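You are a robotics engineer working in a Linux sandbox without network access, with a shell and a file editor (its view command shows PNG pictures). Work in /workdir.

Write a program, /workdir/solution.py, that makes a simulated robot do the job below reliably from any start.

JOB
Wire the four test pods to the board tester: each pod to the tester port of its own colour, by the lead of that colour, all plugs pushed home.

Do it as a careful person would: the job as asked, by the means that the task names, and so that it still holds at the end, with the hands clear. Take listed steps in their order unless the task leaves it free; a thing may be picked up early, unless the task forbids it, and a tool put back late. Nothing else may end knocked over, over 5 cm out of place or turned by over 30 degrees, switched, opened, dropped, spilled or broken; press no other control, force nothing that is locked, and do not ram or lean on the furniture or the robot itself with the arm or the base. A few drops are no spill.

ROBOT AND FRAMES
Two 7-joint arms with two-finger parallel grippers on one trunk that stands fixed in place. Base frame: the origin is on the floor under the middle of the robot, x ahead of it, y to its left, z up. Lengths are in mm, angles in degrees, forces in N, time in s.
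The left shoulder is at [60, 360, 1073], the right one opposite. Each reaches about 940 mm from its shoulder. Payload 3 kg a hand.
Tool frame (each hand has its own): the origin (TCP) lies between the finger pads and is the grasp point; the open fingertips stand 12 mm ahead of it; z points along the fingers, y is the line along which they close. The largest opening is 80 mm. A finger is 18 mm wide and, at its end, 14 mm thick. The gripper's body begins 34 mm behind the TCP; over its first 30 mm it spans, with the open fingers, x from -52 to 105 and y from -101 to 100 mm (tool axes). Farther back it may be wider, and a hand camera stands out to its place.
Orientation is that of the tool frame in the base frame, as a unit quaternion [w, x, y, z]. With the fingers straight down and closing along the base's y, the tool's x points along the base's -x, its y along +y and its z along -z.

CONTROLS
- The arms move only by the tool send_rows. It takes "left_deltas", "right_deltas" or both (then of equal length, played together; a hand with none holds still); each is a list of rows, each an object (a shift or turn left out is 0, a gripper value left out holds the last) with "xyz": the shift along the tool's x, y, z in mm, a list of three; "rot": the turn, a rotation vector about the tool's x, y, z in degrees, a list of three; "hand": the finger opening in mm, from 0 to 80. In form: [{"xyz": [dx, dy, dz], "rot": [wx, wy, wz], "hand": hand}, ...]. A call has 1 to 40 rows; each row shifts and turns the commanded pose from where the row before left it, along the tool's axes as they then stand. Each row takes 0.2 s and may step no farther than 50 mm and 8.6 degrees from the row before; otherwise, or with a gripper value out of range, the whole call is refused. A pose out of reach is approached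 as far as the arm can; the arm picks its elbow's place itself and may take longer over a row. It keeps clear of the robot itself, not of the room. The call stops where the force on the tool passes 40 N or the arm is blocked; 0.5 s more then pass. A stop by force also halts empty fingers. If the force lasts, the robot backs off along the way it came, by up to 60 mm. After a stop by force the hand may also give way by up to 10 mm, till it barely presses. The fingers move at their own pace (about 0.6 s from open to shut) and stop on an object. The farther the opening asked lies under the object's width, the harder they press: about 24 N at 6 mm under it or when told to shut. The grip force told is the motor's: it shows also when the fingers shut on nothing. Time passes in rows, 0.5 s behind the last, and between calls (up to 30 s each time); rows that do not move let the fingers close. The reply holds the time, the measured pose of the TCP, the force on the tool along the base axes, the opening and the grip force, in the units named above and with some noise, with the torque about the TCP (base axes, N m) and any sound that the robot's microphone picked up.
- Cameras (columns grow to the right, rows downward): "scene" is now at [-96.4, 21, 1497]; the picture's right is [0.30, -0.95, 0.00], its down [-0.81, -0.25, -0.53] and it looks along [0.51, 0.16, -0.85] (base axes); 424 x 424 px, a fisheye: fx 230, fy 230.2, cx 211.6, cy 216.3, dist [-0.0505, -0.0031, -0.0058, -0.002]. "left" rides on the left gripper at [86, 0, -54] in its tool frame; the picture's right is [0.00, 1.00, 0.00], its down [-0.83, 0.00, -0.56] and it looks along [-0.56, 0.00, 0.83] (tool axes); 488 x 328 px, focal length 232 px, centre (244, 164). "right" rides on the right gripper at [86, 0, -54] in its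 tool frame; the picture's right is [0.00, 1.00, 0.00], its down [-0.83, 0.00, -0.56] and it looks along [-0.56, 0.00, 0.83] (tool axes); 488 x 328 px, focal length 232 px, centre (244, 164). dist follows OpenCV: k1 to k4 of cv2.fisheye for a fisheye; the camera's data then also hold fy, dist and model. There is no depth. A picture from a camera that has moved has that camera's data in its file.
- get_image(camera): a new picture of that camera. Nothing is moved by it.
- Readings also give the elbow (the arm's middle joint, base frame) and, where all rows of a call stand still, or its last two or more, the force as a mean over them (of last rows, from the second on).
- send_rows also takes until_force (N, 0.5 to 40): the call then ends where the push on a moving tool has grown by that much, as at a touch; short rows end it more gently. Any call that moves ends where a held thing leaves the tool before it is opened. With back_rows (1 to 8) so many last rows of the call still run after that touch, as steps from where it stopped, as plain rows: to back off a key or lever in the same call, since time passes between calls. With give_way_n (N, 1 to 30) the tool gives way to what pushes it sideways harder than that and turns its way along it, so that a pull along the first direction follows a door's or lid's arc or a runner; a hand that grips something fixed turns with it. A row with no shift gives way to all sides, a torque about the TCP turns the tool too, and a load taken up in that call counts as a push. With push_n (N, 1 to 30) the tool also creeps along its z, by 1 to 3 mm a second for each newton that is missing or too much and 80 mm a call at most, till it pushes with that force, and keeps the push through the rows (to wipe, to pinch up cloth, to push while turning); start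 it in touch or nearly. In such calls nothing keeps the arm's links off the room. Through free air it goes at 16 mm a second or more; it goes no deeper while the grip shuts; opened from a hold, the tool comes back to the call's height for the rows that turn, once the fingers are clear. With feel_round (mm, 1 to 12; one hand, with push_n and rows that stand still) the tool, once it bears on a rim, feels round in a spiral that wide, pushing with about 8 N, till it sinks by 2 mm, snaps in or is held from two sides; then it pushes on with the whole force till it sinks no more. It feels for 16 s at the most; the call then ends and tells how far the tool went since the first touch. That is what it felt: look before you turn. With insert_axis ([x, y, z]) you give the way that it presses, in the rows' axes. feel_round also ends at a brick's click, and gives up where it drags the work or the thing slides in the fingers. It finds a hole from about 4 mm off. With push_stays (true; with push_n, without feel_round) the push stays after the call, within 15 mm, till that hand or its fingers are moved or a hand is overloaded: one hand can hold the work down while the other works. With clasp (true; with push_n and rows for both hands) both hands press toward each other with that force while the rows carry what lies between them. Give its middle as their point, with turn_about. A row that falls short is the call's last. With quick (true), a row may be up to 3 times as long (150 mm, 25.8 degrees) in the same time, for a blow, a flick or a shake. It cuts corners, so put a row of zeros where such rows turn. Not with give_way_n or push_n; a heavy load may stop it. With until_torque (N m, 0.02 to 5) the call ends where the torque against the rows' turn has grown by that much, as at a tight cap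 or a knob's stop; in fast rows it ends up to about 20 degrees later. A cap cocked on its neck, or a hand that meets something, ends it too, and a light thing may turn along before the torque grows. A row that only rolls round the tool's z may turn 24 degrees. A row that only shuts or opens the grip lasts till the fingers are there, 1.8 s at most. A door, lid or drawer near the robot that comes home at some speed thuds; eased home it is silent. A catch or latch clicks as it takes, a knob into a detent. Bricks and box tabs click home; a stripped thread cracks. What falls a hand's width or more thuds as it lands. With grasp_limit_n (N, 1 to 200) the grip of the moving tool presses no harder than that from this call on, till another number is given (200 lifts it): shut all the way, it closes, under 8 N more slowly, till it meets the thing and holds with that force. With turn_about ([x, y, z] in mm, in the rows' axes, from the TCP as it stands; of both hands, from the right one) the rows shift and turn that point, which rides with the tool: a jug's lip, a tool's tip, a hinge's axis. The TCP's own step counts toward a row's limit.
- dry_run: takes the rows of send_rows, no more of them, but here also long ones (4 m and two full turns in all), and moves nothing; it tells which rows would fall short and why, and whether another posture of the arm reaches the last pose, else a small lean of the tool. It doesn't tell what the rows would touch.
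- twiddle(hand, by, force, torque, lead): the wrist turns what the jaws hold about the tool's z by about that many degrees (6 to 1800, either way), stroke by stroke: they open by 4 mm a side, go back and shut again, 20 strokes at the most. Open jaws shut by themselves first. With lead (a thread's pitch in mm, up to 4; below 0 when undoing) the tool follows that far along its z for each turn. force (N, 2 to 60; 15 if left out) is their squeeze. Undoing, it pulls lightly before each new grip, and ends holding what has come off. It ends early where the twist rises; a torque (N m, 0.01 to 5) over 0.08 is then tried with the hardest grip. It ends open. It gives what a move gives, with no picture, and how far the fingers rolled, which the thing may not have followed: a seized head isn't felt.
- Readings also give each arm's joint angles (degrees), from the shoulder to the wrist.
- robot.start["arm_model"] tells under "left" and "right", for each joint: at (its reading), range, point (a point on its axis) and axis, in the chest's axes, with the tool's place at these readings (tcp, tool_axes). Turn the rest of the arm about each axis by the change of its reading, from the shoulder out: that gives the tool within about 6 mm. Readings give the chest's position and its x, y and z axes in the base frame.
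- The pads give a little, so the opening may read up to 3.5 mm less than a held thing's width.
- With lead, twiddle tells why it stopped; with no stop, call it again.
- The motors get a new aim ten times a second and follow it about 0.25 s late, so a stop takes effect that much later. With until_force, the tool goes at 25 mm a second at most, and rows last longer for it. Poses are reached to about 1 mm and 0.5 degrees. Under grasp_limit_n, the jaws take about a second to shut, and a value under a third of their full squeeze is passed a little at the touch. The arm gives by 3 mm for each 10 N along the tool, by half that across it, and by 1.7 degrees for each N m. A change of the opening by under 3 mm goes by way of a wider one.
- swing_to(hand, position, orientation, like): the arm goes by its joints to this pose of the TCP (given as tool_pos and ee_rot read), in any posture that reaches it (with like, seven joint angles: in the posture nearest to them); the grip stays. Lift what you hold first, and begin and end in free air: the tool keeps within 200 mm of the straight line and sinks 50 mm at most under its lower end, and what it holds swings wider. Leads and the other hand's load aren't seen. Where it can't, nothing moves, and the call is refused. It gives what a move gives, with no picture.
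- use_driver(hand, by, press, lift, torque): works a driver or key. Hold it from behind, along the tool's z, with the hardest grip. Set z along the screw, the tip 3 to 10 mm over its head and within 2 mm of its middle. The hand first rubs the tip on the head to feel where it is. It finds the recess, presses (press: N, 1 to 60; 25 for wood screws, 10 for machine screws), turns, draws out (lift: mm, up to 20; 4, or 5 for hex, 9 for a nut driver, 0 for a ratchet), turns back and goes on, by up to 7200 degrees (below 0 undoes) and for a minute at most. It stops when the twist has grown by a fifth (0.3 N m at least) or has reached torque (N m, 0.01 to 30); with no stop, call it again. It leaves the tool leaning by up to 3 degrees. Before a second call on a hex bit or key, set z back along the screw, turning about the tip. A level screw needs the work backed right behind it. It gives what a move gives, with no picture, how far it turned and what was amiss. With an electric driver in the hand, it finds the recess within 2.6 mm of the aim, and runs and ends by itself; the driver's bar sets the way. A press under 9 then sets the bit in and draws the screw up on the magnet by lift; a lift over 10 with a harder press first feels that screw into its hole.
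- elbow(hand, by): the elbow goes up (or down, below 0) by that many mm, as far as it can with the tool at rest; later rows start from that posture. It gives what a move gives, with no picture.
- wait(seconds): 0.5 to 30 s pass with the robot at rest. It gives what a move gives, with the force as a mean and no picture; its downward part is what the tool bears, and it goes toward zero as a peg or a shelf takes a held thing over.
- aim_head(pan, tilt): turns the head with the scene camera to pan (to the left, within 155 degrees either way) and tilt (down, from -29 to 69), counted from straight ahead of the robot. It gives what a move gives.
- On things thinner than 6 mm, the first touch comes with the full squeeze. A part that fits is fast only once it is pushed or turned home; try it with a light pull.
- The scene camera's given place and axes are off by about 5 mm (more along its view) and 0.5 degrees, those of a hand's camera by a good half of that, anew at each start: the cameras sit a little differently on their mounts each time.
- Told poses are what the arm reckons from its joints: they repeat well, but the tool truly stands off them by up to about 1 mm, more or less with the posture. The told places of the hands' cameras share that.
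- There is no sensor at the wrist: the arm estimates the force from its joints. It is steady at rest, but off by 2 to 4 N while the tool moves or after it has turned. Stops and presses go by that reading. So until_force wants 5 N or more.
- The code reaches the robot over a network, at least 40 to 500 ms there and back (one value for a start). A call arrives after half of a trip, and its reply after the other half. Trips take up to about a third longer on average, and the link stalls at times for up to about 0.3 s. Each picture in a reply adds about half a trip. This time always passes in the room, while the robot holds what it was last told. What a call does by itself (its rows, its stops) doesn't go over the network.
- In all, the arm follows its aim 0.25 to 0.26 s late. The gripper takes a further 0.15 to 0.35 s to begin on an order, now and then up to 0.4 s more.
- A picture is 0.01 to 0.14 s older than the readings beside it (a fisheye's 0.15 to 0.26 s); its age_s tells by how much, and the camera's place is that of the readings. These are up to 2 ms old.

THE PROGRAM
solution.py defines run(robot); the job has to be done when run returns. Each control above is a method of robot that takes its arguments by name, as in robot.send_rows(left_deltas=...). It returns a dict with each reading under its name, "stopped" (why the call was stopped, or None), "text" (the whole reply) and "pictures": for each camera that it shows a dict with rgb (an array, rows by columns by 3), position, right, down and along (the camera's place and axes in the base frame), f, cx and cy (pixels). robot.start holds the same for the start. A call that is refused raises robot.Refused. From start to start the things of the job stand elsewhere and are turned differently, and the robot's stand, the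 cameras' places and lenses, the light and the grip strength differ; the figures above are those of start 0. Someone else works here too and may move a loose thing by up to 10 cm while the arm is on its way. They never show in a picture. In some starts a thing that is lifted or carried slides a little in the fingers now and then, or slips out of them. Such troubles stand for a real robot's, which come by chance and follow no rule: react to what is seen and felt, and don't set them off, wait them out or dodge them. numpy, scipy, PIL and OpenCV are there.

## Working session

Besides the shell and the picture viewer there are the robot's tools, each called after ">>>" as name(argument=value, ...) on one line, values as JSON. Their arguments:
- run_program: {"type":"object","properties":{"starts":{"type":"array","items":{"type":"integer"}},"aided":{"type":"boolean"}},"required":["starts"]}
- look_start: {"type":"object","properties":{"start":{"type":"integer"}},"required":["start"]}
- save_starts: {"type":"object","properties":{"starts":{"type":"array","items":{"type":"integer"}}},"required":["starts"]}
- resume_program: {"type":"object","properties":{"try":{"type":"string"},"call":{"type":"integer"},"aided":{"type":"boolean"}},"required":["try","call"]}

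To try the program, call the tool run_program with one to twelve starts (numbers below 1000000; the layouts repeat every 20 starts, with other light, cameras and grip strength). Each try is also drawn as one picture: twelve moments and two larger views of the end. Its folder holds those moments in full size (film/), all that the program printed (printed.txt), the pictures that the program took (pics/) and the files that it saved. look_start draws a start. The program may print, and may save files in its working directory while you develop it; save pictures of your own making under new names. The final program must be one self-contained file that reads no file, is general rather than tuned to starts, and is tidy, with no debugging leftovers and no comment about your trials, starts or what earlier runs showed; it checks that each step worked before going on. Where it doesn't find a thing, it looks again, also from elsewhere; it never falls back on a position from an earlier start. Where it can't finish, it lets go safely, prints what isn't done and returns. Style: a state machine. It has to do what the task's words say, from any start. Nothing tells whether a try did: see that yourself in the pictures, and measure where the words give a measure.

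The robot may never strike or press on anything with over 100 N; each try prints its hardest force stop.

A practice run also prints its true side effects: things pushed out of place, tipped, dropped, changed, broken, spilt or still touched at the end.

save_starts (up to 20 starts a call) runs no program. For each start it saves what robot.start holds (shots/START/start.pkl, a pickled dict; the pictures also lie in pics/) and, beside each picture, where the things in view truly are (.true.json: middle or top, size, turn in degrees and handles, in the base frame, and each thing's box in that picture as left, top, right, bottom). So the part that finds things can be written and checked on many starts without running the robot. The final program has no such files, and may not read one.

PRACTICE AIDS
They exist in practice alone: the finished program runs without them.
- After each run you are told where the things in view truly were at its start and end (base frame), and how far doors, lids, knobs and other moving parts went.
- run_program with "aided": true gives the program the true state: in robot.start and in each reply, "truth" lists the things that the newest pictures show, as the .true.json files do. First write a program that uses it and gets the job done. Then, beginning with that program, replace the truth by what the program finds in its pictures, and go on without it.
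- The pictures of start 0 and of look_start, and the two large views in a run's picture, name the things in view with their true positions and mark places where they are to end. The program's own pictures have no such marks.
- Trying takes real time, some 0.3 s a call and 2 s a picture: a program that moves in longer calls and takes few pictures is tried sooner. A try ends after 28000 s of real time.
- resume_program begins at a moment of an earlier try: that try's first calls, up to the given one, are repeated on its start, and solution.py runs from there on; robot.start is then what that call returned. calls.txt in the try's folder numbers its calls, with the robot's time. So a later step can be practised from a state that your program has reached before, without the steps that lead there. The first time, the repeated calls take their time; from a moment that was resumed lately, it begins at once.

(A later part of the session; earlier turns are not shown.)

```bash
cd /workdir; wc -l src/*.py hooks.py; cat build.sh; cat src/g_job.py
```

```text
  141 src/a_geom.py
  120 src/b_rig.py
  217 src/c_plug.py
  121 src/d_bench.py
  130 src/e_arm.py
  153 src/f_grips.py
  528 src/g_job.py
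   74 hooks.py
 1484 total
#!/bin/bash
cd /workdir; cat src/[a-z]_*.py > solution.py
[ "$1" = final ] || cat hooks.py >> solution.py
python3 -c "import solution" && wc -l solution.py


# ---------------------------------------------------------------- the job

class State(enum.Enum):
    SURVEY = enum.auto()    # find the sockets and calibrate the camera on them
    CHOOSE = enum.auto()    # look at the bench, pick a plug and a way to get at it
    PUSH = enum.auto()      # push a plug to where it can be taken
    GRIP = enum.auto()      # take a lying plug
    STAGE = enum.auto()     # put it down where the hand has room
    TILT = enum.auto()      # lower the hand round it
    LAY_FLAT = enum.auto()  # roll over a plug that stands on its narrow side
    CARRY = enum.auto()     # turn it upright and bring it over its socket
    INSERT = enum.auto()    # push it home
    RELEASE = enum.auto()   # let go and back away
    UNPLUG = enum.auto()    # take a seated plug out again
    TOW = enum.auto()       # pull a lead's stray end into the open
    RECOVER = enum.auto()   # get clear after a setback
    CHECK = enum.auto()     # look at all seated plugs
    PRESS = enum.auto()     # set one straight and press it home
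    FINISH = enum.auto()
    DONE = enum.auto()


@dataclass
class Task:
    """The plug in work. Without a socket it is only to be moved."""
    colour: str
    plug: Pose
    tether: tuple           # where the other end is or will be, with the least and greatest distance
    socket: int = None
    wired: set = None       # the sockets that will be filled when it is next taken
    depth: float = CLEAR_OF_RIG
    tow: bool = False
    grip: Grip = None
    push: tuple = None
    held: Pose = None
    aside: float = 0.0
    misses: int = 0
    setting_down: bool = False


LEFT_PARK = np.array([330.0, 560.0, 1130.0])
LOOKOUTS = ((400, 100, 1180), (370, -100, 1180), (500, 0, 1230), (420, 250, 1200), (500, -250, 1200))
# Views: the camera's place in the rig's frame, its side's heading and the fingers' lean.
RIG_VIEWS = (((160, -110, 205), -Y, 10), ((0, -110, 205), -Y, 10), ((-160, -110, 205), -Y, 10),
             ((-120, -40, 225), -X, 25), ((20, -40, 225), -X, 25), ((0, -190, 150), -Y, -25),
             ((-20, -40, 225), X, 25), ((120, -40, 225), X, 25))
BENCH_VIEWS = tuple(((x, -150, 240), -Y, 14) for x in (-170, 0, 170))
OTHER_BENCH_VIEWS = tuple(((x, -185, 190), -Y, 14) for x in (-220, -90, 90, 250))
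SOCKET_VIEWS = tuple(((x, -165, 110), -Y, -25) for x in (-170, -85, 0, 85, 170))
# How far a fit may stray from its guess: along, then about the plug's axes.
NEARBY = (5.0, 5.0, 2.0, 6.0, 6.0, 15.0)
IN_HAND = (5.0, 2.0, 1.0, 1.5, 2.0, 3.0)
IN_SOCKET = (2.0, 3.0, 3.0, 3.0, 8.0, 10.0)
TRAVEL_HEIGHT = 160.0
# The most setbacks, tasks and preparing moves that a lead may take, and presses for a plug.
MOST_SETBACKS, MOST_TASKS, MOST_MOVES, MOST_PRESSES = 10, 16, 3, 3


class Job:
    def __init__(self, robot):
        self.robot, self.arm = robot, Arm(robot)
        self.rig = self.colours = self.plan = self.task = self.lead = None
        self.order, self.tried = [], []
        self.seated, self.loose, self.strays, self.doubtful = set(), {}, {}, {}
        self.setbacks, self.tasks_begun, self.moves, self.presses = Counter(), Counter(), Counter(), Counter()

    def step(self, state):
        try:
            return getattr(self, state.name.lower())()
        except (Setback, self.robot.Refused) as setback:
            print(f"{state.name.lower()}: {setback}")
            self.setbacks[self.lead] += 1
            if state is State.FINISH:
                return State.DONE
            return State.RECOVER if self.colours and self.setbacks[self.lead] < 2 * MOST_SETBACKS else State.FINISH

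    # ---- what is known

    @property
    def bench(self):
        return self.rig.p[2]

    @property
    def front(self):
        return -self.rig.R[:, 1]

    def depth_of(self, point):
        return self.rig.to_local(point)[1]

    def socket_place(self, socket):
        return self.rig.to_world(SOCKETS[socket])

    def sockets(self, colour):
        return [socket for socket, name in enumerate(self.colours) if name == colour]

    def empty_sockets(self, colour):
        return [socket for socket in self.sockets(colour) if socket not in self.seated]

    def anchor(self, colour):
        """A socket that the lead is already plugged into, or None."""
        return min(self.seated.intersection(self.sockets(colour)), default=None)

    def room(self, beside, wired=None):
        """The room among the loose leads but those of the colours `beside`, now or once the sockets `wired` are filled."""
        filled = [sorted((wired or self.seated).intersection(self.sockets(colour))) for colour in COLOURS]
        return Room(self.rig, filled, [plug for colour, plugs in self.loose.items() if colour not in beside for plug in plugs])

    def holding(self, width):
        return abs(self.arm.opening - width) < 1.5

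    # ---- looking

    def view_from(self, place, heading, lean):
        return self.arm.look_from(self.rig.to_world(place), self.rig.R @ leaning(heading, lean))

    def views_from(self, row):
        """Pictures from a row of places, beginning at its nearer end."""
        return [self.view_from(*view) for view in (row[::-1] if self.rig.to_local(self.arm.aim.p)[0] > 0 else row)]

    def scan(self, row):
        views = self.views_from(row)
        self.plan = Plan(views, self.rig, 5.0)
        self.loose = {colour: find_plugs(views, self.plan, colour, self.bench, len(self.empty_sockets(colour)))
                      for colour in COLOURS}

    def watch(self):
        """Looks at the lying plug from where the hand is and updates its pose."""
        self.task.plug, score = refit([self.arm.look()], self.task.plug, self.task.colour, NEARBY, (0.0, -4.0, 4.0))
        if score < 0.3:
            raise Setback(f"the {self.task.colour} plug is not where it was")

    def check_grip(self):
        """Looks at the plug between the fingers and updates how it sits there."""
        task, view = self.task, self.arm.look()
        plug, score = refit([view], view.tool @ task.held, task.colour, IN_HAND, (0.0, -4.0, 4.0, 8.0))
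        task.held = squared(view.tool.inverse() @ plug)
        if score < 0.25 or not self.holding(PLUG_WIDTH) or not -15.0 < task.held.inverse().p[0] < -1.0:
            raise Setback(f"the {self.task.colour} plug has slipped")
        return view

    def sight(self, view):
        """Notes how far along the row the socket shows beside its reckoned place."""
        place = self.socket_place(self.task.socket)
        slot = find_slot(view, place, self.rig.R, 4.0)
        self.task.aside = 0.0 if slot is None else (view.on_plane(slot, place[2]) - place) @ self.rig.R[:, 0]

    # ---- planning

    def turn_of(self, colour):
        """Leads that lie on top go first, then those next to the rig."""
        plugs = self.loose[colour]
        if len(plugs) < 2:
            return np.inf
        buried = self.plan.buried(colour, plugs)
        return min(40.0 * buried, 500.0) * (buried > 1.5) - np.mean([self.depth_of(plug.p) for plug in plugs])

    def pairings(self, colour):
        """For a loose lead: the plug that goes first, its socket and the other plug.
        That pairing leads which drags the other plug less."""
        left, right = sorted(self.loose[colour], key=lambda plug: self.rig.to_local(plug.p)[0])
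        pairings = zip((left, right), self.sockets(colour), (right, left))
        return sorted(pairings, key=lambda pairing: apart(pairing[2].p, self.socket_place(pairing[1])))

    def preparations(self, leads):
        """Moves to make before the first of these leads is wired, so that no plug
        is left too near to the socket of its other end, or out of the hand's reach."""
        wired = set(self.seated)
        for turn_number, colour in enumerate(leads):
            if len(self.loose[colour]) == 2 and self.moves[colour] < MOST_MOVES:
                first, socket, second = self.pairings(colour)[0]
                seat, then, gone = self.socket_place(socket), wired | {socket}, leads[:turn_number + 1]
                cramped = turn_number < 2 and apart(second.p, seat) < SLACK - 20.0
                if cramped or not self.room(gone, then).frees(second, 4.0):
                    yield Task(colour, second, (seat, SLACK, TAUT + 10.0), wired=then, depth=-55.0)
                if turn_number > 0 and not self.room(gone, wired).frees(first, 4.0):
                    yield Task(colour, first, (second.p, LEAD - 60.0, LEAD), wired=set(wired), depth=-55.0)
            if turn_number == 0:
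                wired.update(self.sockets(colour))

    def tasks(self, leads):
        """What may be done next for the first of these leads, the best first."""
        colour = leads[0]
        plugs, sockets, anchor = self.loose[colour], self.empty_sockets(colour), self.anchor(colour)
        if len(plugs) == 2:
            yield from self.preparations(leads)
            for first, socket, second in self.pairings(colour):
                yield Task(colour, first, (second.p, LEAD - 70.0, LEAD), socket)
        elif plugs and anchor is not None:
            yield Task(colour, plugs[0], (self.socket_place(anchor), SLACK, TAUT), sockets[0])
        elif plugs and colour not in self.strays:
            socket = sockets[int(plugs[0].R[:, 0] @ self.rig.R[:, 0] > 0)]
            yield Task(colour, plugs[0], (plugs[0].to_world(-LEAD * X), LEAD - 70.0, LEAD), socket)
        elif plugs:
            yield Task(colour, plugs[0], (self.strays[colour], LEAD - 70.0, LEAD), tow=True)

    def is_new(self, plug, way):
        """Whether this way has not yet been tried twice on the plug as it lies."""
        return sum(way == earlier and apart(plug.p, place) < 8.0 for place, earlier in self.tried) < 2

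    def find_grip(self, task):
        room, grips = self.room([task.colour]), ALL_GRIPS
        if task.socket is not None and not on_edge(task.plug):
            grips = [STEEP, Grip(STEEP.lean, opening=NARROW)] + grips
            if self.anchor(task.colour) is None and self.plan.clutter(task.colour, task.plug.to_world(UNDER_FINGERS)) < 0.02:
                grips.insert(0, LOW)
        for grip in grips:
            tool = grip.on(task.plug, self.bench)
            if (self.is_new(task.plug, grip) and room.admits(tool, grip.opening)
                    and self.arm.reaches(tool.shifted(45.0 * UP), tool)):
                return grip
        return None

    def find_push(self, task, careful):
        """A push that frees the plug; if `careful`, one that leaves the other plugs alone."""
        room, plug = self.room([task.colour] if careful else COLOURS), task.plug
        for start, way in pushes(plug, self.rig) if self.is_new(plug, None) else ():
            place = drawn(plug.p + way, task.tether[0], task.tether[2] + 10.0)
            end, goal = start.shifted(place - plug.p + 4.5 * unit(way)), Pose(place, plug.R)
            path = [Box(plug.toward(goal, share), BODY).skin(6.0) for share in (0.25, 0.5, 0.75, 1.0)]
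            if (self.depth_of(place) > -175.0 and self.room([task.colour]).admits(start, 0.0) and room.admits(end, 0.0, 0.0)
                    and room.clearance(np.concatenate(path)) > -1.0 and room.frees(goal, 4.5)
                    and self.arm.reaches(start.shifted(45.0 * UP), start, end)):
                return start, end
        return None

    def find_place(self):
        """A place where the held plug can be put down and has room for its next grip."""
        task, aim = self.task, self.arm.aim
        here = lying(at_height(aim.p, self.bench), turn(UP, task.grip.skew) @ facing(aim))
        room, later = self.room([task.colour]), self.room([task.colour], task.wired)
        for place in staging_places(here, task.colour, self.plan, task.tether, task.depth):
            goal, sprung = task.grip.on(place, self.bench), place.shifted(-12.0 * self.front)
            if abs(swivel(goal) - swivel(aim)) > 130.0 or room.clearance(Box(place, BODY).skin(6.0)) < 8.0:
                continue
            then = [LOW.on(place, self.bench)] if task.socket is not None else [STEEP.on(p, self.bench) for p in (place, sprung)]
            path = [] if task.setting_down else [aim.toward(goal, share).shifted(22.0 * UP) for share in (0.2, 0.4, 0.7)]
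            if (all(later.admits(tool, CAGE, 4.0) for tool in then) and room.admits(goal, CAGE)
                    and all(room.admits(tool, PLUG_WIDTH, 0.0) for tool in path)
                    and self.arm.reaches(goal.shifted(22.0 * UP), goal, then[0])):
                return place
        raise Setback(f"there is no free place for the {task.colour} plug")

    def home_pose(self):
        """The tool's pose with the held plug pushed home."""
        seat = seated_pose(self.rig, self.task.socket).shifted(self.task.aside * self.rig.R[:, 0])
        return seat @ self.task.held.inverse()

    # ---- moving

    def raised(self, tool, height):
        return Pose(at_height(tool.p, max(tool.p[2], self.bench + height)), tool.R)

    def descend(self, tool):
        """Brings the fingers down beside the plug."""
        self.arm.move(tool.shifted(16.0 * UP))
        if self.arm.touch(tool, 10.0) and self.arm.pose.p[2] > tool.p[2] + 2.5:
            raise Setback("the fingers met something on the way down")

    def back_away(self):
        """Takes the hand out from among the sockets, toward the robot."""
        depth = self.depth_of(self.arm.aim.p)
        if depth > -35.0:
            self.arm.drift(self.arm.aim.shifted((depth + 40.0) * self.front + 3.0 * UP), step=10.0)
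            self.arm.drift(self.raised(self.arm.aim.shifted(60.0 * self.front), 95.0), step=25.0)

    def leave(self):
        """Ends the task with the empty hand high over the bench."""
        self.task = None
        if self.rig.to_local(self.arm.aim.p)[2] < 90.0:
            self.arm.drift(self.raised(self.arm.aim, TRAVEL_HEIGHT - 20.0))
        return State.CHOOSE

    # ---- states

    def survey(self):
        left = tool_pose(self.robot.start, "left")
        self.robot.send_rows(left_deltas=[{"xyz": ((LEFT_PARK - left.p) @ left.R / 10).tolist()}] * 10)
        for place in LOOKOUTS:
            self.rig = find_rig(self.arm.look_from(np.array(place, float), leaning(-X, 5.0)))
            if self.rig is None:
                continue
            views = [self.view_from(*view) for view in RIG_VIEWS]
            self.rig, mount, counts, spread = calibrate(views, self.rig)
            colours, gains = read_colours(views, self.rig)
            if counts.min() >= 2 and spread < 0.4 and colours:
                self.colours, self.arm.mount, self.arm.gains = colours, mount, gains
                return State.CHOOSE
        return State.FINISH

    def choose(self):
        waiting = [colour for colour in self.order or COLOURS if self.empty_sockets(colour)
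                   and self.setbacks[colour] < MOST_SETBACKS and self.tasks_begun[colour] < MOST_TASKS]
        if not waiting:
            self.lead = None
            return State.CHECK
        self.scan(BENCH_VIEWS)
        if not self.order:
            self.order = waiting = sorted(COLOURS, key=self.turn_of)
        colour = self.lead = waiting[0]
        if len(self.loose[colour]) < len(self.empty_sockets(colour)):
            self.scan(OTHER_BENCH_VIEWS)
        if len(self.loose[colour]) == len(self.empty_sockets(colour)):
            self.strays.pop(colour, None)
        for careful in (True, False):
            for task in self.tasks(waiting):
                task.grip = self.find_grip(task) if careful else None
                if task.grip is None and (careful or task.wired is None):
                    task.push = self.find_push(task, careful)
                if task.grip or task.push:
                    self.task = task
                    self.tried.append((task.plug.p, task.grip))
                    (self.tasks_begun if task.wired is None else self.moves)[task.colour] += 1
                    return State.GRIP if task.grip else State.PUSH
        for plug in self.loose[colour]:
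            if self.depth_of(plug.p) > -60.0:
                self.strays[colour] = plug.p
        if colour in self.strays and self.anchor(colour) is not None:
            self.tasks_begun[colour] += 1
            return State.UNPLUG
        self.order = [other for other in self.order if other != colour] + [colour]
        self.setbacks[colour] += 2
        raise Setback(f"no {colour} plug can be had just now")

    def push(self):
        arm, (start, end), planned = self.arm, self.task.push, self.task.plug
        arm.move(self.raised(start, TRAVEL_HEIGHT), start.shifted(35.0 * UP), opening=0.0)
        self.watch()
        shift = (self.task.plug.p - planned.p) * [1, 1, 0]
        self.descend(start.shifted(shift))
        arm.touch(end.shifted(shift), 10.0)
        arm.move(arm.aim.shifted(25.0 * UP + 3.0 * level(start.p - end.p)))
        return self.leave()

    def grip(self):
        task, arm = self.task, self.arm
        tool = task.grip.on(task.plug, self.bench)
        arm.move(self.raised(tool, TRAVEL_HEIGHT), tool.shifted(25.0 * UP), opening=task.grip.opening)
        self.watch()
        self.descend(task.grip.on(task.plug, self.bench))
        arm.grip(0.0)
        if not PLUG_THICKNESS - 1.5 < arm.opening < task.grip.opening - 2.0:
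            raise Setback(f"the fingers closed to {arm.opening:.1f} mm, which is no plug")
        task.held = squared(arm.pose.inverse() @ task.plug)
        if task.grip not in (LOW, STEEP) or on_edge(task.plug) or not self.holding(PLUG_WIDTH):
            task.socket = None
        task.grip = task.grip.straight()
        if task.tow:
            return State.TOW
        return State.CARRY if task.grip == LOW and task.socket is not None else State.STAGE

    def stage(self):
        task, arm = self.task, self.arm
        width = arm.opening
        task.plug = self.find_place()
        goal = task.grip.on(task.plug, self.bench)
        if max(arm.aim.gap(goal)) > 6.0:
            lifted = self.raised(arm.aim, goal.p[2] - self.bench + 22.0)
            arm.move(lifted, self.raised(goal, lifted.p[2] - self.bench), goal.shifted(9.0 * UP), step=25.0)
        arm.touch(goal, 8.0)
        if task.socket is not None:
            return State.TILT
        arm.grip(max(CAGE, width + 8.0))
        task.held = None
        return State.LAY_FLAT if abs(width - PLUG_THICKNESS) < 1.5 else self.leave()

    def tilt(self):
        task, arm = self.task, self.arm
        if not self.holding(PLUG_WIDTH):
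            raise Setback(f"the {self.task.colour} plug has slipped")
        arm.grip(0.0, force=2.0)
        arm.move(*(Grip(lean).on(task.plug, self.bench) for lean in np.linspace(STEEP.lean, LOW.lean, 8)[1:]))
        arm.grip(0.0)
        task.grip, task.held = LOW, squared(arm.pose.inverse() @ task.plug)
        return State.CARRY

    def lay_flat(self):
        """Rolling it away from the robot, under the shut fingers, undoes what the cable's twist did."""
        arm = self.arm
        away = -arm.aim.R[:, 1] * np.copysign(1.0, arm.aim.R[:, 1] @ self.front)
        top = arm.aim.shifted((self.bench + 2 * BODY[1] - finger_points(arm.aim, 0.0)[:, 2].min()) * UP)
        arm.move(top.shifted(6.0 * UP))
        arm.grip(0.0)
        arm.move(top.shifted(-3.0 * UP), top.shifted(14.0 * away - UP), top.shifted(28.0 * away - 5.0 * UP), step=3.0)
        return self.leave()

    def carry(self):
        arm = self.arm
        self.check_grip()
        gate = self.home_pose().shifted(50.0 * self.front + 60.0 * UP)
        arm.move(self.raised(arm.aim, 85.0), gate.shifted(45.0 * self.front), gate, step=30.0)
        self.sight(self.check_grip())
        hover = self.home_pose().shifted(25.0 * UP)
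        arm.move(hover.shifted(30.0 * self.front + 2.0 * UP), hover, step=15.0)
        return State.INSERT

    def insert(self):
        task, arm = self.task, self.arm
        self.check_grip()
        home = self.home_pose()
        arm.snapped = False
        arm.move(home.shifted(12.0 * UP), step=7.0)
        arm.touch(home.shifted(5.0 * UP), 7.0)
        arm.send([{}] * 2, None, push_n=22.0, feel_round=4.0, insert_axis=(-UP @ arm.aim.R).tolist())
        arm.aim = arm.pose
        if arm.snapped:
            return State.RELEASE
        task.misses += 1
        arm.move(self.raised(arm.aim, home.p[2] - self.bench + 25.0), step=7.0)
        if task.misses > 1:
            raise Setback(f"the {self.task.colour} plug has not snapped in")
        return State.INSERT

    def release(self):
        self.arm.grip(SNUG)
        self.seated.add(self.task.socket)
        self.back_away()
        return self.leave()

    def unplug(self):
        arm, colour = self.arm, self.lead
        socket = self.anchor(colour)
        seat, grasp = seated_pose(self.rig, socket), LOW.on(ORIGIN, -BODY[2])
        tool = seat @ grasp
        arm.move(tool.shifted(90.0 * self.front + 60.0 * UP), tool.shifted(35.0 * self.front + 2.0 * UP), opening=NARROW)
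        arm.touch(tool, 10.0)
        arm.grip(0.0)
        self.seated.remove(socket)
        if not self.holding(PLUG_WIDTH):
            raise Setback(f"there is no {colour} plug in its socket")
        self.task = Task(colour, seat, (self.strays[colour], LEAD - 70.0, LEAD), tow=True,
                         grip=LOW, held=grasp.inverse(), setting_down=True)
        arm.move(arm.aim.shifted(25.0 * UP), step=5.0)
        self.back_away()
        return State.TOW

    def tow(self):
        """Draws the lead toward the robot until its stray end is off the rig."""
        task, arm = self.task, self.arm
        stray, lifted = task.tether[0], self.raised(arm.aim, 70.0)
        way = level(self.front + 0.6 * level(lifted.p - stray))
        arm.move(lifted)
        arm.drift(Pose(at_height(stray + (LEAD + 85.0) * way, lifted.p[2]), lifted.R), step=20.0)
        if arm.opening < 2.0:
            raise Setback(f"the {task.colour} plug has slipped")
        task.tether, task.setting_down = (drawn(stray, arm.aim.p, LEAD), *task.tether[1:]), True
        del self.strays[task.colour]
        return State.STAGE

    def recover(self):
        """Puts down what is held, in a free place if that can be done, and gets the hand clear."""
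        task, arm = self.task, self.arm
        arm.send([{}] * 3, arm.aim)
        if task is not None and task.held is not None and arm.opening > 2.0:
            self.back_away()
            if not task.setting_down:
                task.socket, task.setting_down = None, True
                return State.STAGE
            spot = np.clip(self.rig.to_local(arm.aim.p), (-220.0, -180.0, 0.0), (300.0, CLEAR_OF_RIG, 200.0))
            arm.drift(Pose(self.rig.to_world(spot), arm.aim.R))
            arm.touch(Pose(at_height(arm.aim.p, self.bench + 15.0), arm.aim.R), 8.0)
        elif task is not None and task.held is not None and self.depth_of(arm.aim.p) > -100.0:
            self.strays[task.colour] = arm.aim.p
        arm.grip(min(arm.opening + 6.0, 80.0))
        self.back_away()
        return self.leave()

    def check(self):
        if not self.seated:
            return State.FINISH
        self.arm.drift(self.raised(self.arm.aim, 100.0))
        self.arm.grip(80.0)
        views, self.doubtful = self.views_from(SOCKET_VIEWS), {}
        for socket in sorted(self.seated):
            seat = seated_pose(self.rig, socket)
            near = sorted(views, key=lambda view: apart(view.camera.p, seat.p))[:3]
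            plug, score = refit(near, seat, self.colours[socket], IN_SOCKET)
            if score < 0.2:
                if not self.presses[socket]:
                    self.doubtful[socket] = seat
            elif angle_between(plug.R[:, 0], -UP) > 5.0 or plug.p[2] > seat.p[2] + 1.5:
                self.doubtful[socket] = plug
        return State.PRESS if any(self.presses[socket] < MOST_PRESSES for socket in self.doubtful) else State.FINISH

    def press(self):
        """The fingers come round the plug's sleeve, draw it upright and bear on the shoulders."""
        arm, axes = self.arm, self.rig.R @ leaning(-Y, -50.0)
        for socket, plug in self.doubtful.items():
            if self.presses[socket] >= MOST_PRESSES:
                continue
            self.presses[socket] += 1
            top = edge_at(seated_pose(self.rig, socket).to_world(-BODY[0] * X), axes)
            entry = edge_at(plug.to_world(-(BODY[0] + 4.5) * X), axes)
            arm.move(entry.shifted(45.0 * self.front + 10.0 * UP), opening=22.0)
            arm.move(entry.shifted(20.0 * self.front), entry, step=10.0)
            over = Pose(at_height(top.p, entry.p[2]), axes)
            arm.move(over)
            arm.grip(8.5)
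            if not arm.touch(top.shifted(-14.0 * UP), 18.0) or arm.pose.p[2] < top.p[2] - 5.0:
                self.seated.remove(socket)
                self.strays[self.colours[socket]] = top.p
            arm.move(over, opening=14.0)
            arm.move(over.shifted(45.0 * self.front + 6.0 * UP), step=12.0)
        self.back_away()
        return self.leave()

    def finish(self):
        if self.colours is None:
            print("not done: the tester and its pods were not found, so no lead is plugged in")
            return State.DONE
        for socket, colour in enumerate(self.colours):
            name = f"{colour} {'pod' if abs(SOCKETS[socket, 0]) > 100 else 'port of the tester'}"
            if socket not in self.seated:
                print(f"not done: the {name} has no plug")
            elif socket in self.doubtful:
                print(f"not done: the plug in the {name} does not look pushed home")
        self.arm.grip(max(CAGE, self.arm.opening))
        self.back_away()
        self.leave()
        self.arm.drift(self.rig @ Pose(np.array([0.0, -160.0, 250.0]), leaning(-Y, 0.0)))
        return State.DONE


def run(robot):
    job, state = Job(robot), State.SURVEY
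    while state is not State.DONE:
        state = job.step(state)
```

```bash
cd /workdir; cat src/f_grips.py
```

```text
# ---------------------------------------------------------------- grips and room for the hand

CAGE, NARROW, SNUG = 25.0, 21.5, 19.6
PLUG_WIDTH, PLUG_THICKNESS = 16.1, 10.2
SEATED_AXES = np.stack([-UP, X, -Y], axis=1)
# A loose plug lies well between SLACK and TAUT from the socket of its other end: much nearer,
# the cable's twist turns it over. LEAD is a lead's length between the middles of its plugs.
SLACK, TAUT, LEAD = 215.0, 268.0, 341.0
CLEAR_OF_RIG = -120.0

HAND = np.concatenate([Box.between(ORIGIN, low, high).skin(7.0) for low, high in (
    ((-28, -100, -105), (28, 100, -37)), ((-52, -20, -84), (-28, 20, -48)),
    ((28, -25, -95), (100, 25, -54)), ((-45, -45, -210), (45, 45, -105)))])
FINGER = np.concatenate([Box.between(ORIGIN, low, high).skin(4.0) for low, high in (
    ((-9, 0, -12), (9, 14, 12.3)), ((-11, 4, -24), (11, 21, -12)), ((-12, 8, -37), (12, 26, -24)))])
FINGER_EDGE = np.array([9.0, 0.0, 12.3])


def finger_points(tool, opening):
    finger = FINGER + [0.0, opening / 2, 0.0]
    return tool.to_world(np.concatenate([finger, finger * [1, -1, 1]]))


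def edge_at(point, axes):
    """The tool's pose with the fingertips' edge on the camera's side at a point."""
    return Pose(point - axes @ FINGER_EDGE, axes)


def seated_pose(rig, socket):
    return rig @ Pose(SOCKETS[socket] + UP * BODY[0], SEATED_AXES)


def rig_boxes(rig):
    """The plate, the tester, the pods with their boards, and all that stands beyond."""
    spans = [((-PLATE[0], PLATE[1], 0), (PLATE[0], 70, 3.5)), ((-76, -13, 0), (76, 70, 28)),
             ((-900, 150, 0), (900, 600, 200))]
    for x in SOCKETS[abs(SOCKETS[:, 0]) > 100, 0]:
        spans += [((x - 26, -16, 0), (x + 26, 70, 22)), ((x - 26, 16, 0), (x + 26, 70, 32))]
    return [Box.between(rig, low, high) for low, high in spans]


class Room:
    """What the hand must not touch: the bench, the rig, loose plugs, and the seated plugs with
    the cables that rise from them. `wired` lists the filled sockets of each lead."""

    def __init__(self, rig, wired, loose):
        self.bench = rig.p[2]
        self.boxes = rig_boxes(rig)
        for places in (SOCKETS[sockets] for sockets in wired if sockets):
            self.boxes += [Box.between(rig, place - [9, 7, 0], place + [9, 7, 50]) for place in places]
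            self.boxes.append(Box.between(rig, (places[:, 0].min() - 4, 10, 0), (places[:, 0].max() + 4, 55, 150)))
        self.boxes += [Box.between(plug, (-20, -8.5, -5.5), (20, 8.5, 5.5)) for plug in loose]

    def clearance(self, points):
        return min(box.distance(points).min() for box in self.boxes)

    def admits(self, tool, opening, margin=3.0):
        hand = tool.to_world(HAND)
        return (hand[:, 2].min() > self.bench + margin and self.clearance(hand) > margin
                and self.clearance(finger_points(tool, opening)) > margin - 2.5)

    def frees(self, plug, margin=3.0):
        """Whether the hand can take a plug here without much ado."""
        return any(self.admits(grip.on(plug, self.bench), grip.opening, margin) for grip in PLAIN_GRIPS)


@dataclass(frozen=True)
class Grip:
    """How the hand takes a lying plug: the lean of the fingers, and the heading of the
    camera's side counted from that of the plug's tip."""
    lean: float
    skew: float = 0.0
    opening: float = field(default=CAGE, compare=False)

    def straight(self):
        """This grip once the pads have turned the plug into line."""
        return Grip(self.lean, 180.0 * round(self.skew / 180.0))

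    def on(self, plug, bench):
        """The tool's pose, with the fingertips just above the plug's underside."""
        ahead, gap = (np.interp(self.lean, (0.0, 30.0, 50.0), ends) for ends in ((1.5, -2.0, -5.0), (5.0, 3.8, 1.2)))
        heading = turn(UP, self.skew) @ level(plug.R[:, 0])
        axes = leaning(heading, self.lean)
        drop = -finger_points(Pose(np.zeros(3), axes), 0.0)[:, 2].min()
        underside = plug.p[2] - abs(plug.R[2, 1:]) @ BODY[1:]
        return Pose(at_height(plug.p + ahead * heading, max(bench, underside - 1.5) + gap + drop), axes)


# Only LOW leaves room for the camera at the socket. STEEP is turned into it with the plug held;
# the others serve to move a plug.
LOW, STEEP = Grip(50.0), Grip(30.0)
PLAIN_GRIPS = [Grip(lean, skew, opening) for opening in (CAGE, NARROW) for skew in (0, 180) for lean in (30, 15, 0, -15)]
ALL_GRIPS = PLAIN_GRIPS + [Grip(lean, side + skew, CAGE + 0.4 * abs(skew)) for skew in (15, -15, 30, -30)
                           for side in (0, 180) for lean in (30, 15, 0, -15)]


def squared(held):
    """A plug's pose in the tool's frame once the pads have straightened it."""
    x = unit(held.R[:, 0] * [1, 0, 1])
    return Pose(held.p, np.stack([x, -Y, np.cross(x, -Y)], axis=1))


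def on_edge(plug):
    return abs(plug.R[2, 1]) > abs(plug.R[2, 2])


def drawn(point, end, length):
    """Where a loose plug ends up once the other end of its cable is at `end`."""
    return point if apart(point, end) < length else at_height(end + length * level(point - end), point[2])


def pushes(plug, rig):
    """Ways for the shut fingers to push a lying plug, from behind toward the robot or from its
    tip along its length: the tool's pose at the start, and how far the plug is to go."""
    front, axis = -rig.R[:, 1], level(plug.R[:, 0])
    side = np.cross(UP, axis) * np.copysign(1.0, np.cross(UP, axis) @ front)
    place = at_height(plug.p, rig.p[2])
    for length in (25.0, 40.0, 55.0, 70.0, 85.0):
        for share, lean in itertools.product((0.0, 0.5), (-10.0, -25.0, -32.0)) if side @ front > 0.6 else ():
            heading = level(side + share * (front - side))
            behind = 13.0 + 14.0 * np.linalg.norm(heading - side)
            yield edge_at(place - behind * side + 5.5 * UP, leaning(heading, lean)), length * side
        for lean in (0.0, -12.0) if 30.0 < length < 60.0 else ():
            yield edge_at(place + 41.0 * axis + 8.0 * side + 2.5 * UP, leaning(side, lean)), -length * axis


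UNDER_FINGERS = np.array([[x, y, 0.0] for x in range(-14, 11, 4) for y in (-22, -18, -14, -10, 10, 14, 18, 22)])
UNDER_PLUG = np.array([[x, y, 0.0] for x in range(-24, 25, 4) for y in (-8, -4, 0, 4, 8)])


def staging_places(plug, colour, plan, tether, depth):
    """Poses in which the plug might be laid down no nearer to the rig than `depth`, the best first.
    `tether` is a point for the lead's other end, with the least and the greatest distance from it."""
    rig, options = plan.rig, []
    spots = [rig.to_local(plug.p) * [1, 1, 0]] + [[x, y, 0] for x in range(-220, 301, 12) for y in range(-184, -50, 8)]
    spots = np.array([spot for spot in spots if -190 < spot[1] <= depth])
    places, end, least, most = rig.to_world(spots), *tether
    spans = np.linalg.norm((places - end)[:, :2], axis=1)
    costs = (np.linalg.norm((places - plug.p)[:, :2], axis=1) + 1.5 * np.maximum(0.0, -165.0 - spots[:, 1])
             + 5.0 * np.maximum(0.0, least - spans) + 30.0 * np.maximum(0.0, spans - most))
    for swing in range(-120, 121, 15):
        heading = turn(UP, swing) @ level(plug.R[:, 0])
        if heading @ rig.R[:, 1] < 0.35:
            bends = np.degrees(np.arccos(np.clip((places - end) @ heading / (spans + 1e-9), -1.0, 1.0)))
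            extra = (0.8 + abs(swing) / 100) * abs(swing) + 5.0 * np.maximum(0.0, bends - 25.0)
            options += [(cost, place, heading) for cost, place, span in zip(costs + extra, places, spans) if span < most + 12.0]
    options.sort(key=lambda option: option[0])
    options = [(cost, lying(place, heading)) for cost, place, heading in options[:1000]]
    options.sort(key=lambda option: option[0] + 600.0 * plan.clutter(colour, option[1].to_world(UNDER_FINGERS))
                 + 500.0 * plan.clutter(colour, option[1].to_world(UNDER_PLUG)))
    return [place for _, place in options]
```

```bash
cd /workdir; cat src/a_geom.py src/e_arm.py hooks.py
```

```text
"""Wires four test pods to a board tester with the leads of their colours.

The right hand does the work. It finds the sockets and calibrates its camera on
them, takes each plug off the bench with the fingers leaning, turns it upright
and pushes it home. Lengths are in mm, angles in degrees, forces in N.
"""
import enum
import itertools
import re
from collections import Counter
from dataclasses import dataclass, field

import cv2
import numpy as np
from scipy import ndimage, sparse
from scipy.optimize import least_squares
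from scipy.sparse import csgraph
from scipy.spatial import cKDTree
from scipy.spatial.transform import Rotation

X, Y, UP = np.eye(3)
COLOURS = ("red", "yellow", "blue", "white")


# ---------------------------------------------------------------- geometry

def unit(v):
    v = np.asarray(v, float)
    return v / (np.linalg.norm(v, axis=-1, keepdims=True) + 1e-12)


def level(v):
    """The horizontal direction of a vector."""
    return unit([v[0], v[1], 0.0])


def at_height(p, z):
    return np.array([p[0], p[1], z], float)


def apart(a, b):
    """The distance between two points as seen from above."""
    return float(np.hypot(a[0] - b[0], a[1] - b[1]))


def turn(axis, degrees):
    return Rotation.from_rotvec(unit(axis) * np.radians(degrees)).as_matrix()


def angle_between(a, b):
    return np.degrees(np.arccos(np.clip(unit(a) @ unit(b), -1.0, 1.0)))


@dataclass
class Pose:
    """A frame: its origin p and its axes, the columns of R."""
    p: np.ndarray
    R: np.ndarray

    def __matmul__(self, other):
        return Pose(self.p + self.R @ other.p, self.R @ other.R)

    def inverse(self):
        return Pose(-self.R.T @ self.p, self.R.T)

    def to_world(self, points):
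        return np.asarray(points, float) @ self.R.T + self.p

    def to_local(self, points):
        return (np.asarray(points, float) - self.p) @ self.R

    def shifted(self, by):
        return Pose(self.p + by, self.R)

    def gap(self, other):
        """The distance and the angle to another pose."""
        angle = Rotation.from_matrix(self.R.T @ other.R).magnitude()
        return float(np.linalg.norm(self.p - other.p)), float(np.degrees(angle))

    def toward(self, other, share):
        spin = Rotation.from_matrix(self.R.T @ other.R).as_rotvec()
        return Pose(self.p + (other.p - self.p) * share,
                    self.R @ Rotation.from_rotvec(spin * share).as_matrix())


def small_move(x):
    """The pose given by a shift (mm) and a rotation vector (degrees)."""
    return Pose(np.array(x[:3], float), Rotation.from_rotvec(np.radians(x[3:6])).as_matrix())


def leaning(heading, lean):
    """Tool axes with the camera's side toward `heading`. The fingers point down,
    leaning toward `heading` by `lean`."""
    s, c = np.sin(np.radians(lean)), np.cos(np.radians(lean))
    x, z = heading * c + UP * s, heading * s - UP * c
    return np.stack([x, np.cross(z, x), z], axis=1)


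def facing(tool):
    """The heading of the camera's side of the hand."""
    return level(np.cross(UP, tool.R[:, 1]))


class View:
    """A picture of the hand's camera, with that camera's told place."""

    def __init__(self, picture):
        self.rgb = np.asarray(picture["rgb"], np.float32)
        self.f = float(picture["f"])
        self.middle = np.array([picture["cx"], picture["cy"]], float) - 0.5
        axes = np.stack([picture["right"], picture["down"], picture["along"]], axis=1)
        self.told = Pose(np.array(picture["position"], float), Rotation.from_matrix(axes).as_matrix())
        self.camera = self.told
        self.tool = None
        self.opening = 80.0

    def correct(self, mount):
        self.camera = self.told @ mount

    def project(self, points):
        q = self.camera.to_local(points)
        return self.middle + self.f * q[..., :2] / np.maximum(q[..., 2:], 1e-3)

    def rays(self, pixels):
        q = (np.asarray(pixels, float) - self.middle) / self.f
        return np.concatenate([q, np.ones_like(q[..., :1])], axis=-1) @ self.camera.R.T

    def on_plane(self, pixels, z):
        rays = self.rays(pixels)
        return self.camera.p + rays * ((z - self.camera.p[2]) / rays[..., 2:])

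    def holds(self, pixels, border=2):
        rows, columns = self.rgb.shape[:2]
        x, y = pixels[..., 0], pixels[..., 1]
        return (x > border) & (x < columns - 1 - border) & (y > border) & (y < rows - 1 - border)


def sample(image, pixels):
    """Image values at a two-dimensional array of pixel positions."""
    pixels = np.clip(pixels, -1e4, 1e4).astype(np.float32)
    return cv2.remap(image, pixels[..., 0], pixels[..., 1], cv2.INTER_LINEAR)


# ---------------------------------------------------------------- the arm

SHOULDER = np.array([60.0, -360.0, 1073.0])
STRETCH = 708.0


class Setback(Exception):
    """A step has not worked."""


def in_reach(tool):
    """Whether the wrist stays near enough to the shoulder."""
    flange = tool.to_world([0.0, 0.0, -207.0])
    inward = tool.R @ unit((SHOULDER - flange) @ tool.R * [1, 1, 0])
    return np.linalg.norm(flange + 88.0 * inward - SHOULDER) < STRETCH


def swivel(tool):
    """The heading of the camera's side, counted on from the wrist's end stop."""
    arm, heading = tool.p - SHOULDER, facing(tool)
    stop = np.degrees(np.arctan2(arm[1], arm[0])) + 45.0
    return (np.degrees(np.arctan2(heading[1], heading[0])) - stop) % 360.0 + stop


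def glide(start, goals, step, spin):
    """Rows that lead through the goals in straight lines, never turning across the end stop."""
    rows, last = [], start
    for goal in goals:
        swing = swivel(goal) - swivel(start)
        unswung = Pose(goal.p, turn(UP, -swing) @ goal.R)
        distance, tilt = start.gap(unswung)
        count = int(np.ceil(max(distance / step, (abs(swing) + tilt) / spin, 1.0)))
        for share in np.arange(1, count + 1) / count:
            pose = start.toward(unswung, share)
            pose = Pose(pose.p, turn(UP, swing * share) @ pose.R)
            delta, last = last.inverse() @ pose, pose
            rows.append({"xyz": delta.p.tolist(), "rot": Rotation.from_matrix(delta.R).as_rotvec(degrees=True).tolist()})
        start = goal
    return rows


def tool_pose(reply, hand):
    return Pose(np.array(reply[f"{hand}_tool_pos"], float),
                Rotation.from_quat(np.roll(reply[f"{hand}_ee_rot"], -1)).as_matrix())


class Arm:
    """The right arm with its gripper and camera."""

    def __init__(self, robot):
        self.robot = robot
        self.reply = robot.start
        self.aim = self.pose
        self.camera = self.pose.inverse() @ View(robot.start["pictures"]["right"]).told
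        self.mount = ORIGIN
        self.gains = np.ones(3, np.float32)
        self.snapped = False

    @property
    def pose(self):
        return tool_pose(self.reply, "right")

    @property
    def opening(self):
        return self.reply["right_width"]

    def send(self, rows, goal, **options):
        """Plays rows that end at `goal`. Returns why they ended early, or None."""
        for first in range(0, len(rows), 40):
            self.reply = self.robot.send_rows(right_deltas=rows[first:first + 40], **options)
            for sound in re.findall("snap|pop", str(self.reply.get("heard"))):
                self.snapped = sound == "snap"
            short = [key for key in self.reply if "out of reach" in key]
            if self.reply["stopped"] or short:
                self.aim = self.pose
                return self.reply["stopped"] or short[0]
        self.aim = goal
        return None

    def move(self, *goals, step=40.0, spin=8.0, opening=None):
        """Goes through free air. A miss means that the robot aims elsewhere, and is made up for."""
        for _ in range(2):
            rows = glide(self.aim, goals, step, spin) + [{}]
            if opening is not None:
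                rows[0]["hand"] = opening
            why = self.send(rows, goals[-1])
            if why:
                raise Setback(f"a move ended early: {why}")
            if self.pose.gap(self.aim)[0] < 4.0 or np.linalg.norm(self.reply["right_contact_force"]) > 7.0:
                return
            self.aim, goals = self.pose, goals[-1:]

    def drift(self, goal, step=40.0):
        """Goes toward a pose that need not be reached."""
        self.send(glide(self.aim, [goal], step, 8.0) + [{}, {}], goal)

    def touch(self, goal, force):
        """Creeps to `goal`, allowing for the arm's present lag. Returns whether something was met."""
        start, goal = self.aim, goal.shifted(self.aim.p - self.pose.p)
        met = self.send(glide(start, [goal], 4.0, 4.0) + [{}], goal, until_force=force) is not None
        if met:
            way = goal.p - start.p
            self.aim = start.toward(goal, (self.pose.p - start.p) @ way / (way @ way + 1e-9))
        return met

    def grip(self, opening, force=200.0):
        self.send([{"hand": opening}, {}], self.aim, grasp_limit_n=force)

    def reaches(self, *goals):
        if not all(in_reach(goal) for goal in goals):
            return False
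        reply = self.robot.dry_run(right_deltas=glide(self.aim, goals, 200.0, 40.0))
        return not any("fall short" in key for key in reply)

    def look(self):
        view = View(self.robot.get_image(camera="right")["pictures"]["right"])
        view.tool, view.opening = view.told @ self.camera.inverse(), self.opening
        view.rgb *= self.gains
        view.correct(self.mount)
        return view

    def look_from(self, place, axes):
        """A picture with the camera at `place`, or as near to it as the arm reaches."""
        tool = Pose(place - axes @ self.camera.p, axes)
        while not in_reach(tool):
            tool = tool.shifted(10.0 * level(SHOULDER - tool.p))
        self.drift(tool)
        return self.look()


# ======================= dev hooks
import pickle as _pk, time as _tm, traceback as _tb
_print=print; _T=open('trace.txt','w') if __name__!='solution' or not __import__('os').path.exists('hooks.py') else None
def print(*a):
    if _T: _print(*a,file=_T,flush=True)
    if str(a[0])[:1].islower(): _print(*a)
class _Rec:
    def __init__(s,r): s._r=r; s.start=r.start; s.Refused=r.Refused; s.log=[]; s.pics=0; s.truth=[]
    def __getattr__(s,n):
        def call(**k):
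            o=getattr(s._r,n)(**k)
            s.log.append((n,k,{a:b for a,b in o.items() if a!='pictures'},{c:{a:b for a,b in p.items() if a!='rgb'} for c,p in o['pictures'].items()}))
            if n=='get_image': s.pics+=1; s.truth=o.get('truth',[])
            return o
        return call
_J=[None]
def _r(v,n=1): return np.round(np.asarray(v,float),n).tolist()
def _ypr(P):
    R=_J[0].rig.R.T@P.R; x=R[:,0]; return _r(np.degrees([np.arctan2(x[0],-x[1]),np.arcsin(x[2]),np.arctan2(R[2,1],R[2,2])]),0)
def _pl(P): return f'{_r(_J[0].rig.to_local(P.p))} {_ypr(P)}'
def _err(P,colour):
    c=[t for t in _J[0].robot.truth if t['name']==colour+' plug']
    if not c: return ''
    t=min(c,key=lambda t:np.linalg.norm(np.array(t['centre'])-P.p))
    return f"err{_r((P.to_world([-.5,0,0])-t['centre'])@P.R)} tilt {t['tilt']}"
def _wrap(cls,name,after):
    f=getattr(cls,name)
    def g(s,*a,**k):
        try: o=f(s,*a,**k)
        except Setback: after(s,None,*a,**k); raise
        after(s,o,*a,**k); return o
    setattr(cls,name,g)
_refit=refit; _S=[]
def refit(*a,**k):
    o=_refit(*a,**k); _S.append(round(o[1],2)); return o
def _sc():
    o=list(_S); _S.clear(); return o
_wrap(Job,'watch',lambda s,o,*a,**k:print(f'   watch p{s.robot.pics}',_sc(),_pl(s.task.plug),_err(s.task.plug,s.task.colour)))
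def _cg(s,o):
    h=s.task.held; print(f'   held p{s.robot.pics}',_sc(),'tcp in plug',_r(h.inverse().p),'lean',_r(np.degrees(np.arctan2(h.R[2,0],h.R[0,0]))),'w',s.arm.opening,_err(s.arm.pose@h,s.task.colour))
_wrap(Job,'check_grip',_cg)
_wrap(Job,'sight',lambda s,o,v:print('   aside',_r(s.task.aside,2)))
def _snd(s,o,rows,goal,**k):
    j=_J[0]
    if j.rig is None: return
    if (k and 'grasp_limit_n' not in k) or o or _VERBOSE:
        F=np.array(s.reply['right_contact_force'])@j.rig.R
        print(f'   #{len(j.robot.log)}',list(k),'at',_r(j.rig.to_local(s.pose.p)),'off',_r((s.pose.p-goal.p)@j.rig.R) if goal else '','F',_r(F,0),'w',s.opening,s.reply.get('heard',''),(o or '').replace('it sank and bears again, or is held from two sides; the commanded pose is now the measured one','sank').replace('(right hand): the force on the tool changed by as much as was asked; the commanded pose now l','TOUCH'+' '*99)[:90].strip())
_wrap(Arm,'send',_snd)
_VERBOSE=False
_step=Job.step
def _st(s,state):
    _J[0]=s; n=_step(s,state); t=s.task
    print(f"{state.name}>{n.name} #{len(s.robot.log)} p{s.robot.pics} t{s.arm.reply['time_s']:.0f}",f'{t.colour} {t.socket} {_pl(t.plug)} {(t.grip.lean,t.grip.skew) if t.grip else ""} {"tow" if t.tow else ""}{"prep" if t.wired is not None else ""}' if t and state.name in('CHOOSE','STAGE') else '')
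    if state.name=='CHOOSE' and t: print('   loose',{c:[_r(s.rig.to_local(p.p)[:2],0) for p in v] for c,v in s.loose.items() if v})
    _sc()
    return n
_refit2=refit
def refit(views,guess,colour,slack,*a):
    o=_refit2(views,guess,colour,slack,*a)
    if slack is IN_SOCKET:
        d=guess.inverse()@o[0]; c=[t for t in _J[0].robot.truth if t['name']==colour+' plug' and np.linalg.norm(t['centre']-guess.p)<12]
        print('   seat',colour,_r(_J[0].rig.to_local(guess.p)[0],0),'score',round(o[1],2),'up',_r(-d.p[0]),'off',_r(d.p[1:]),'tilt',_r(np.degrees(d.R[1:,0])),[(t['tilt'],t['centre'][2]) for t in c])
    return o
Job.step=_st
_run=run
def run(robot):
    rec=_Rec(robot)
    try: _run(rec)
    except Exception: print('crash',_tb.format_exc()[-900:])
    finally: _pk.dump((robot.start,rec.log),open('log.pkl','wb'))
MOST_SETBACKS,MOST_TASKS=5,8
```

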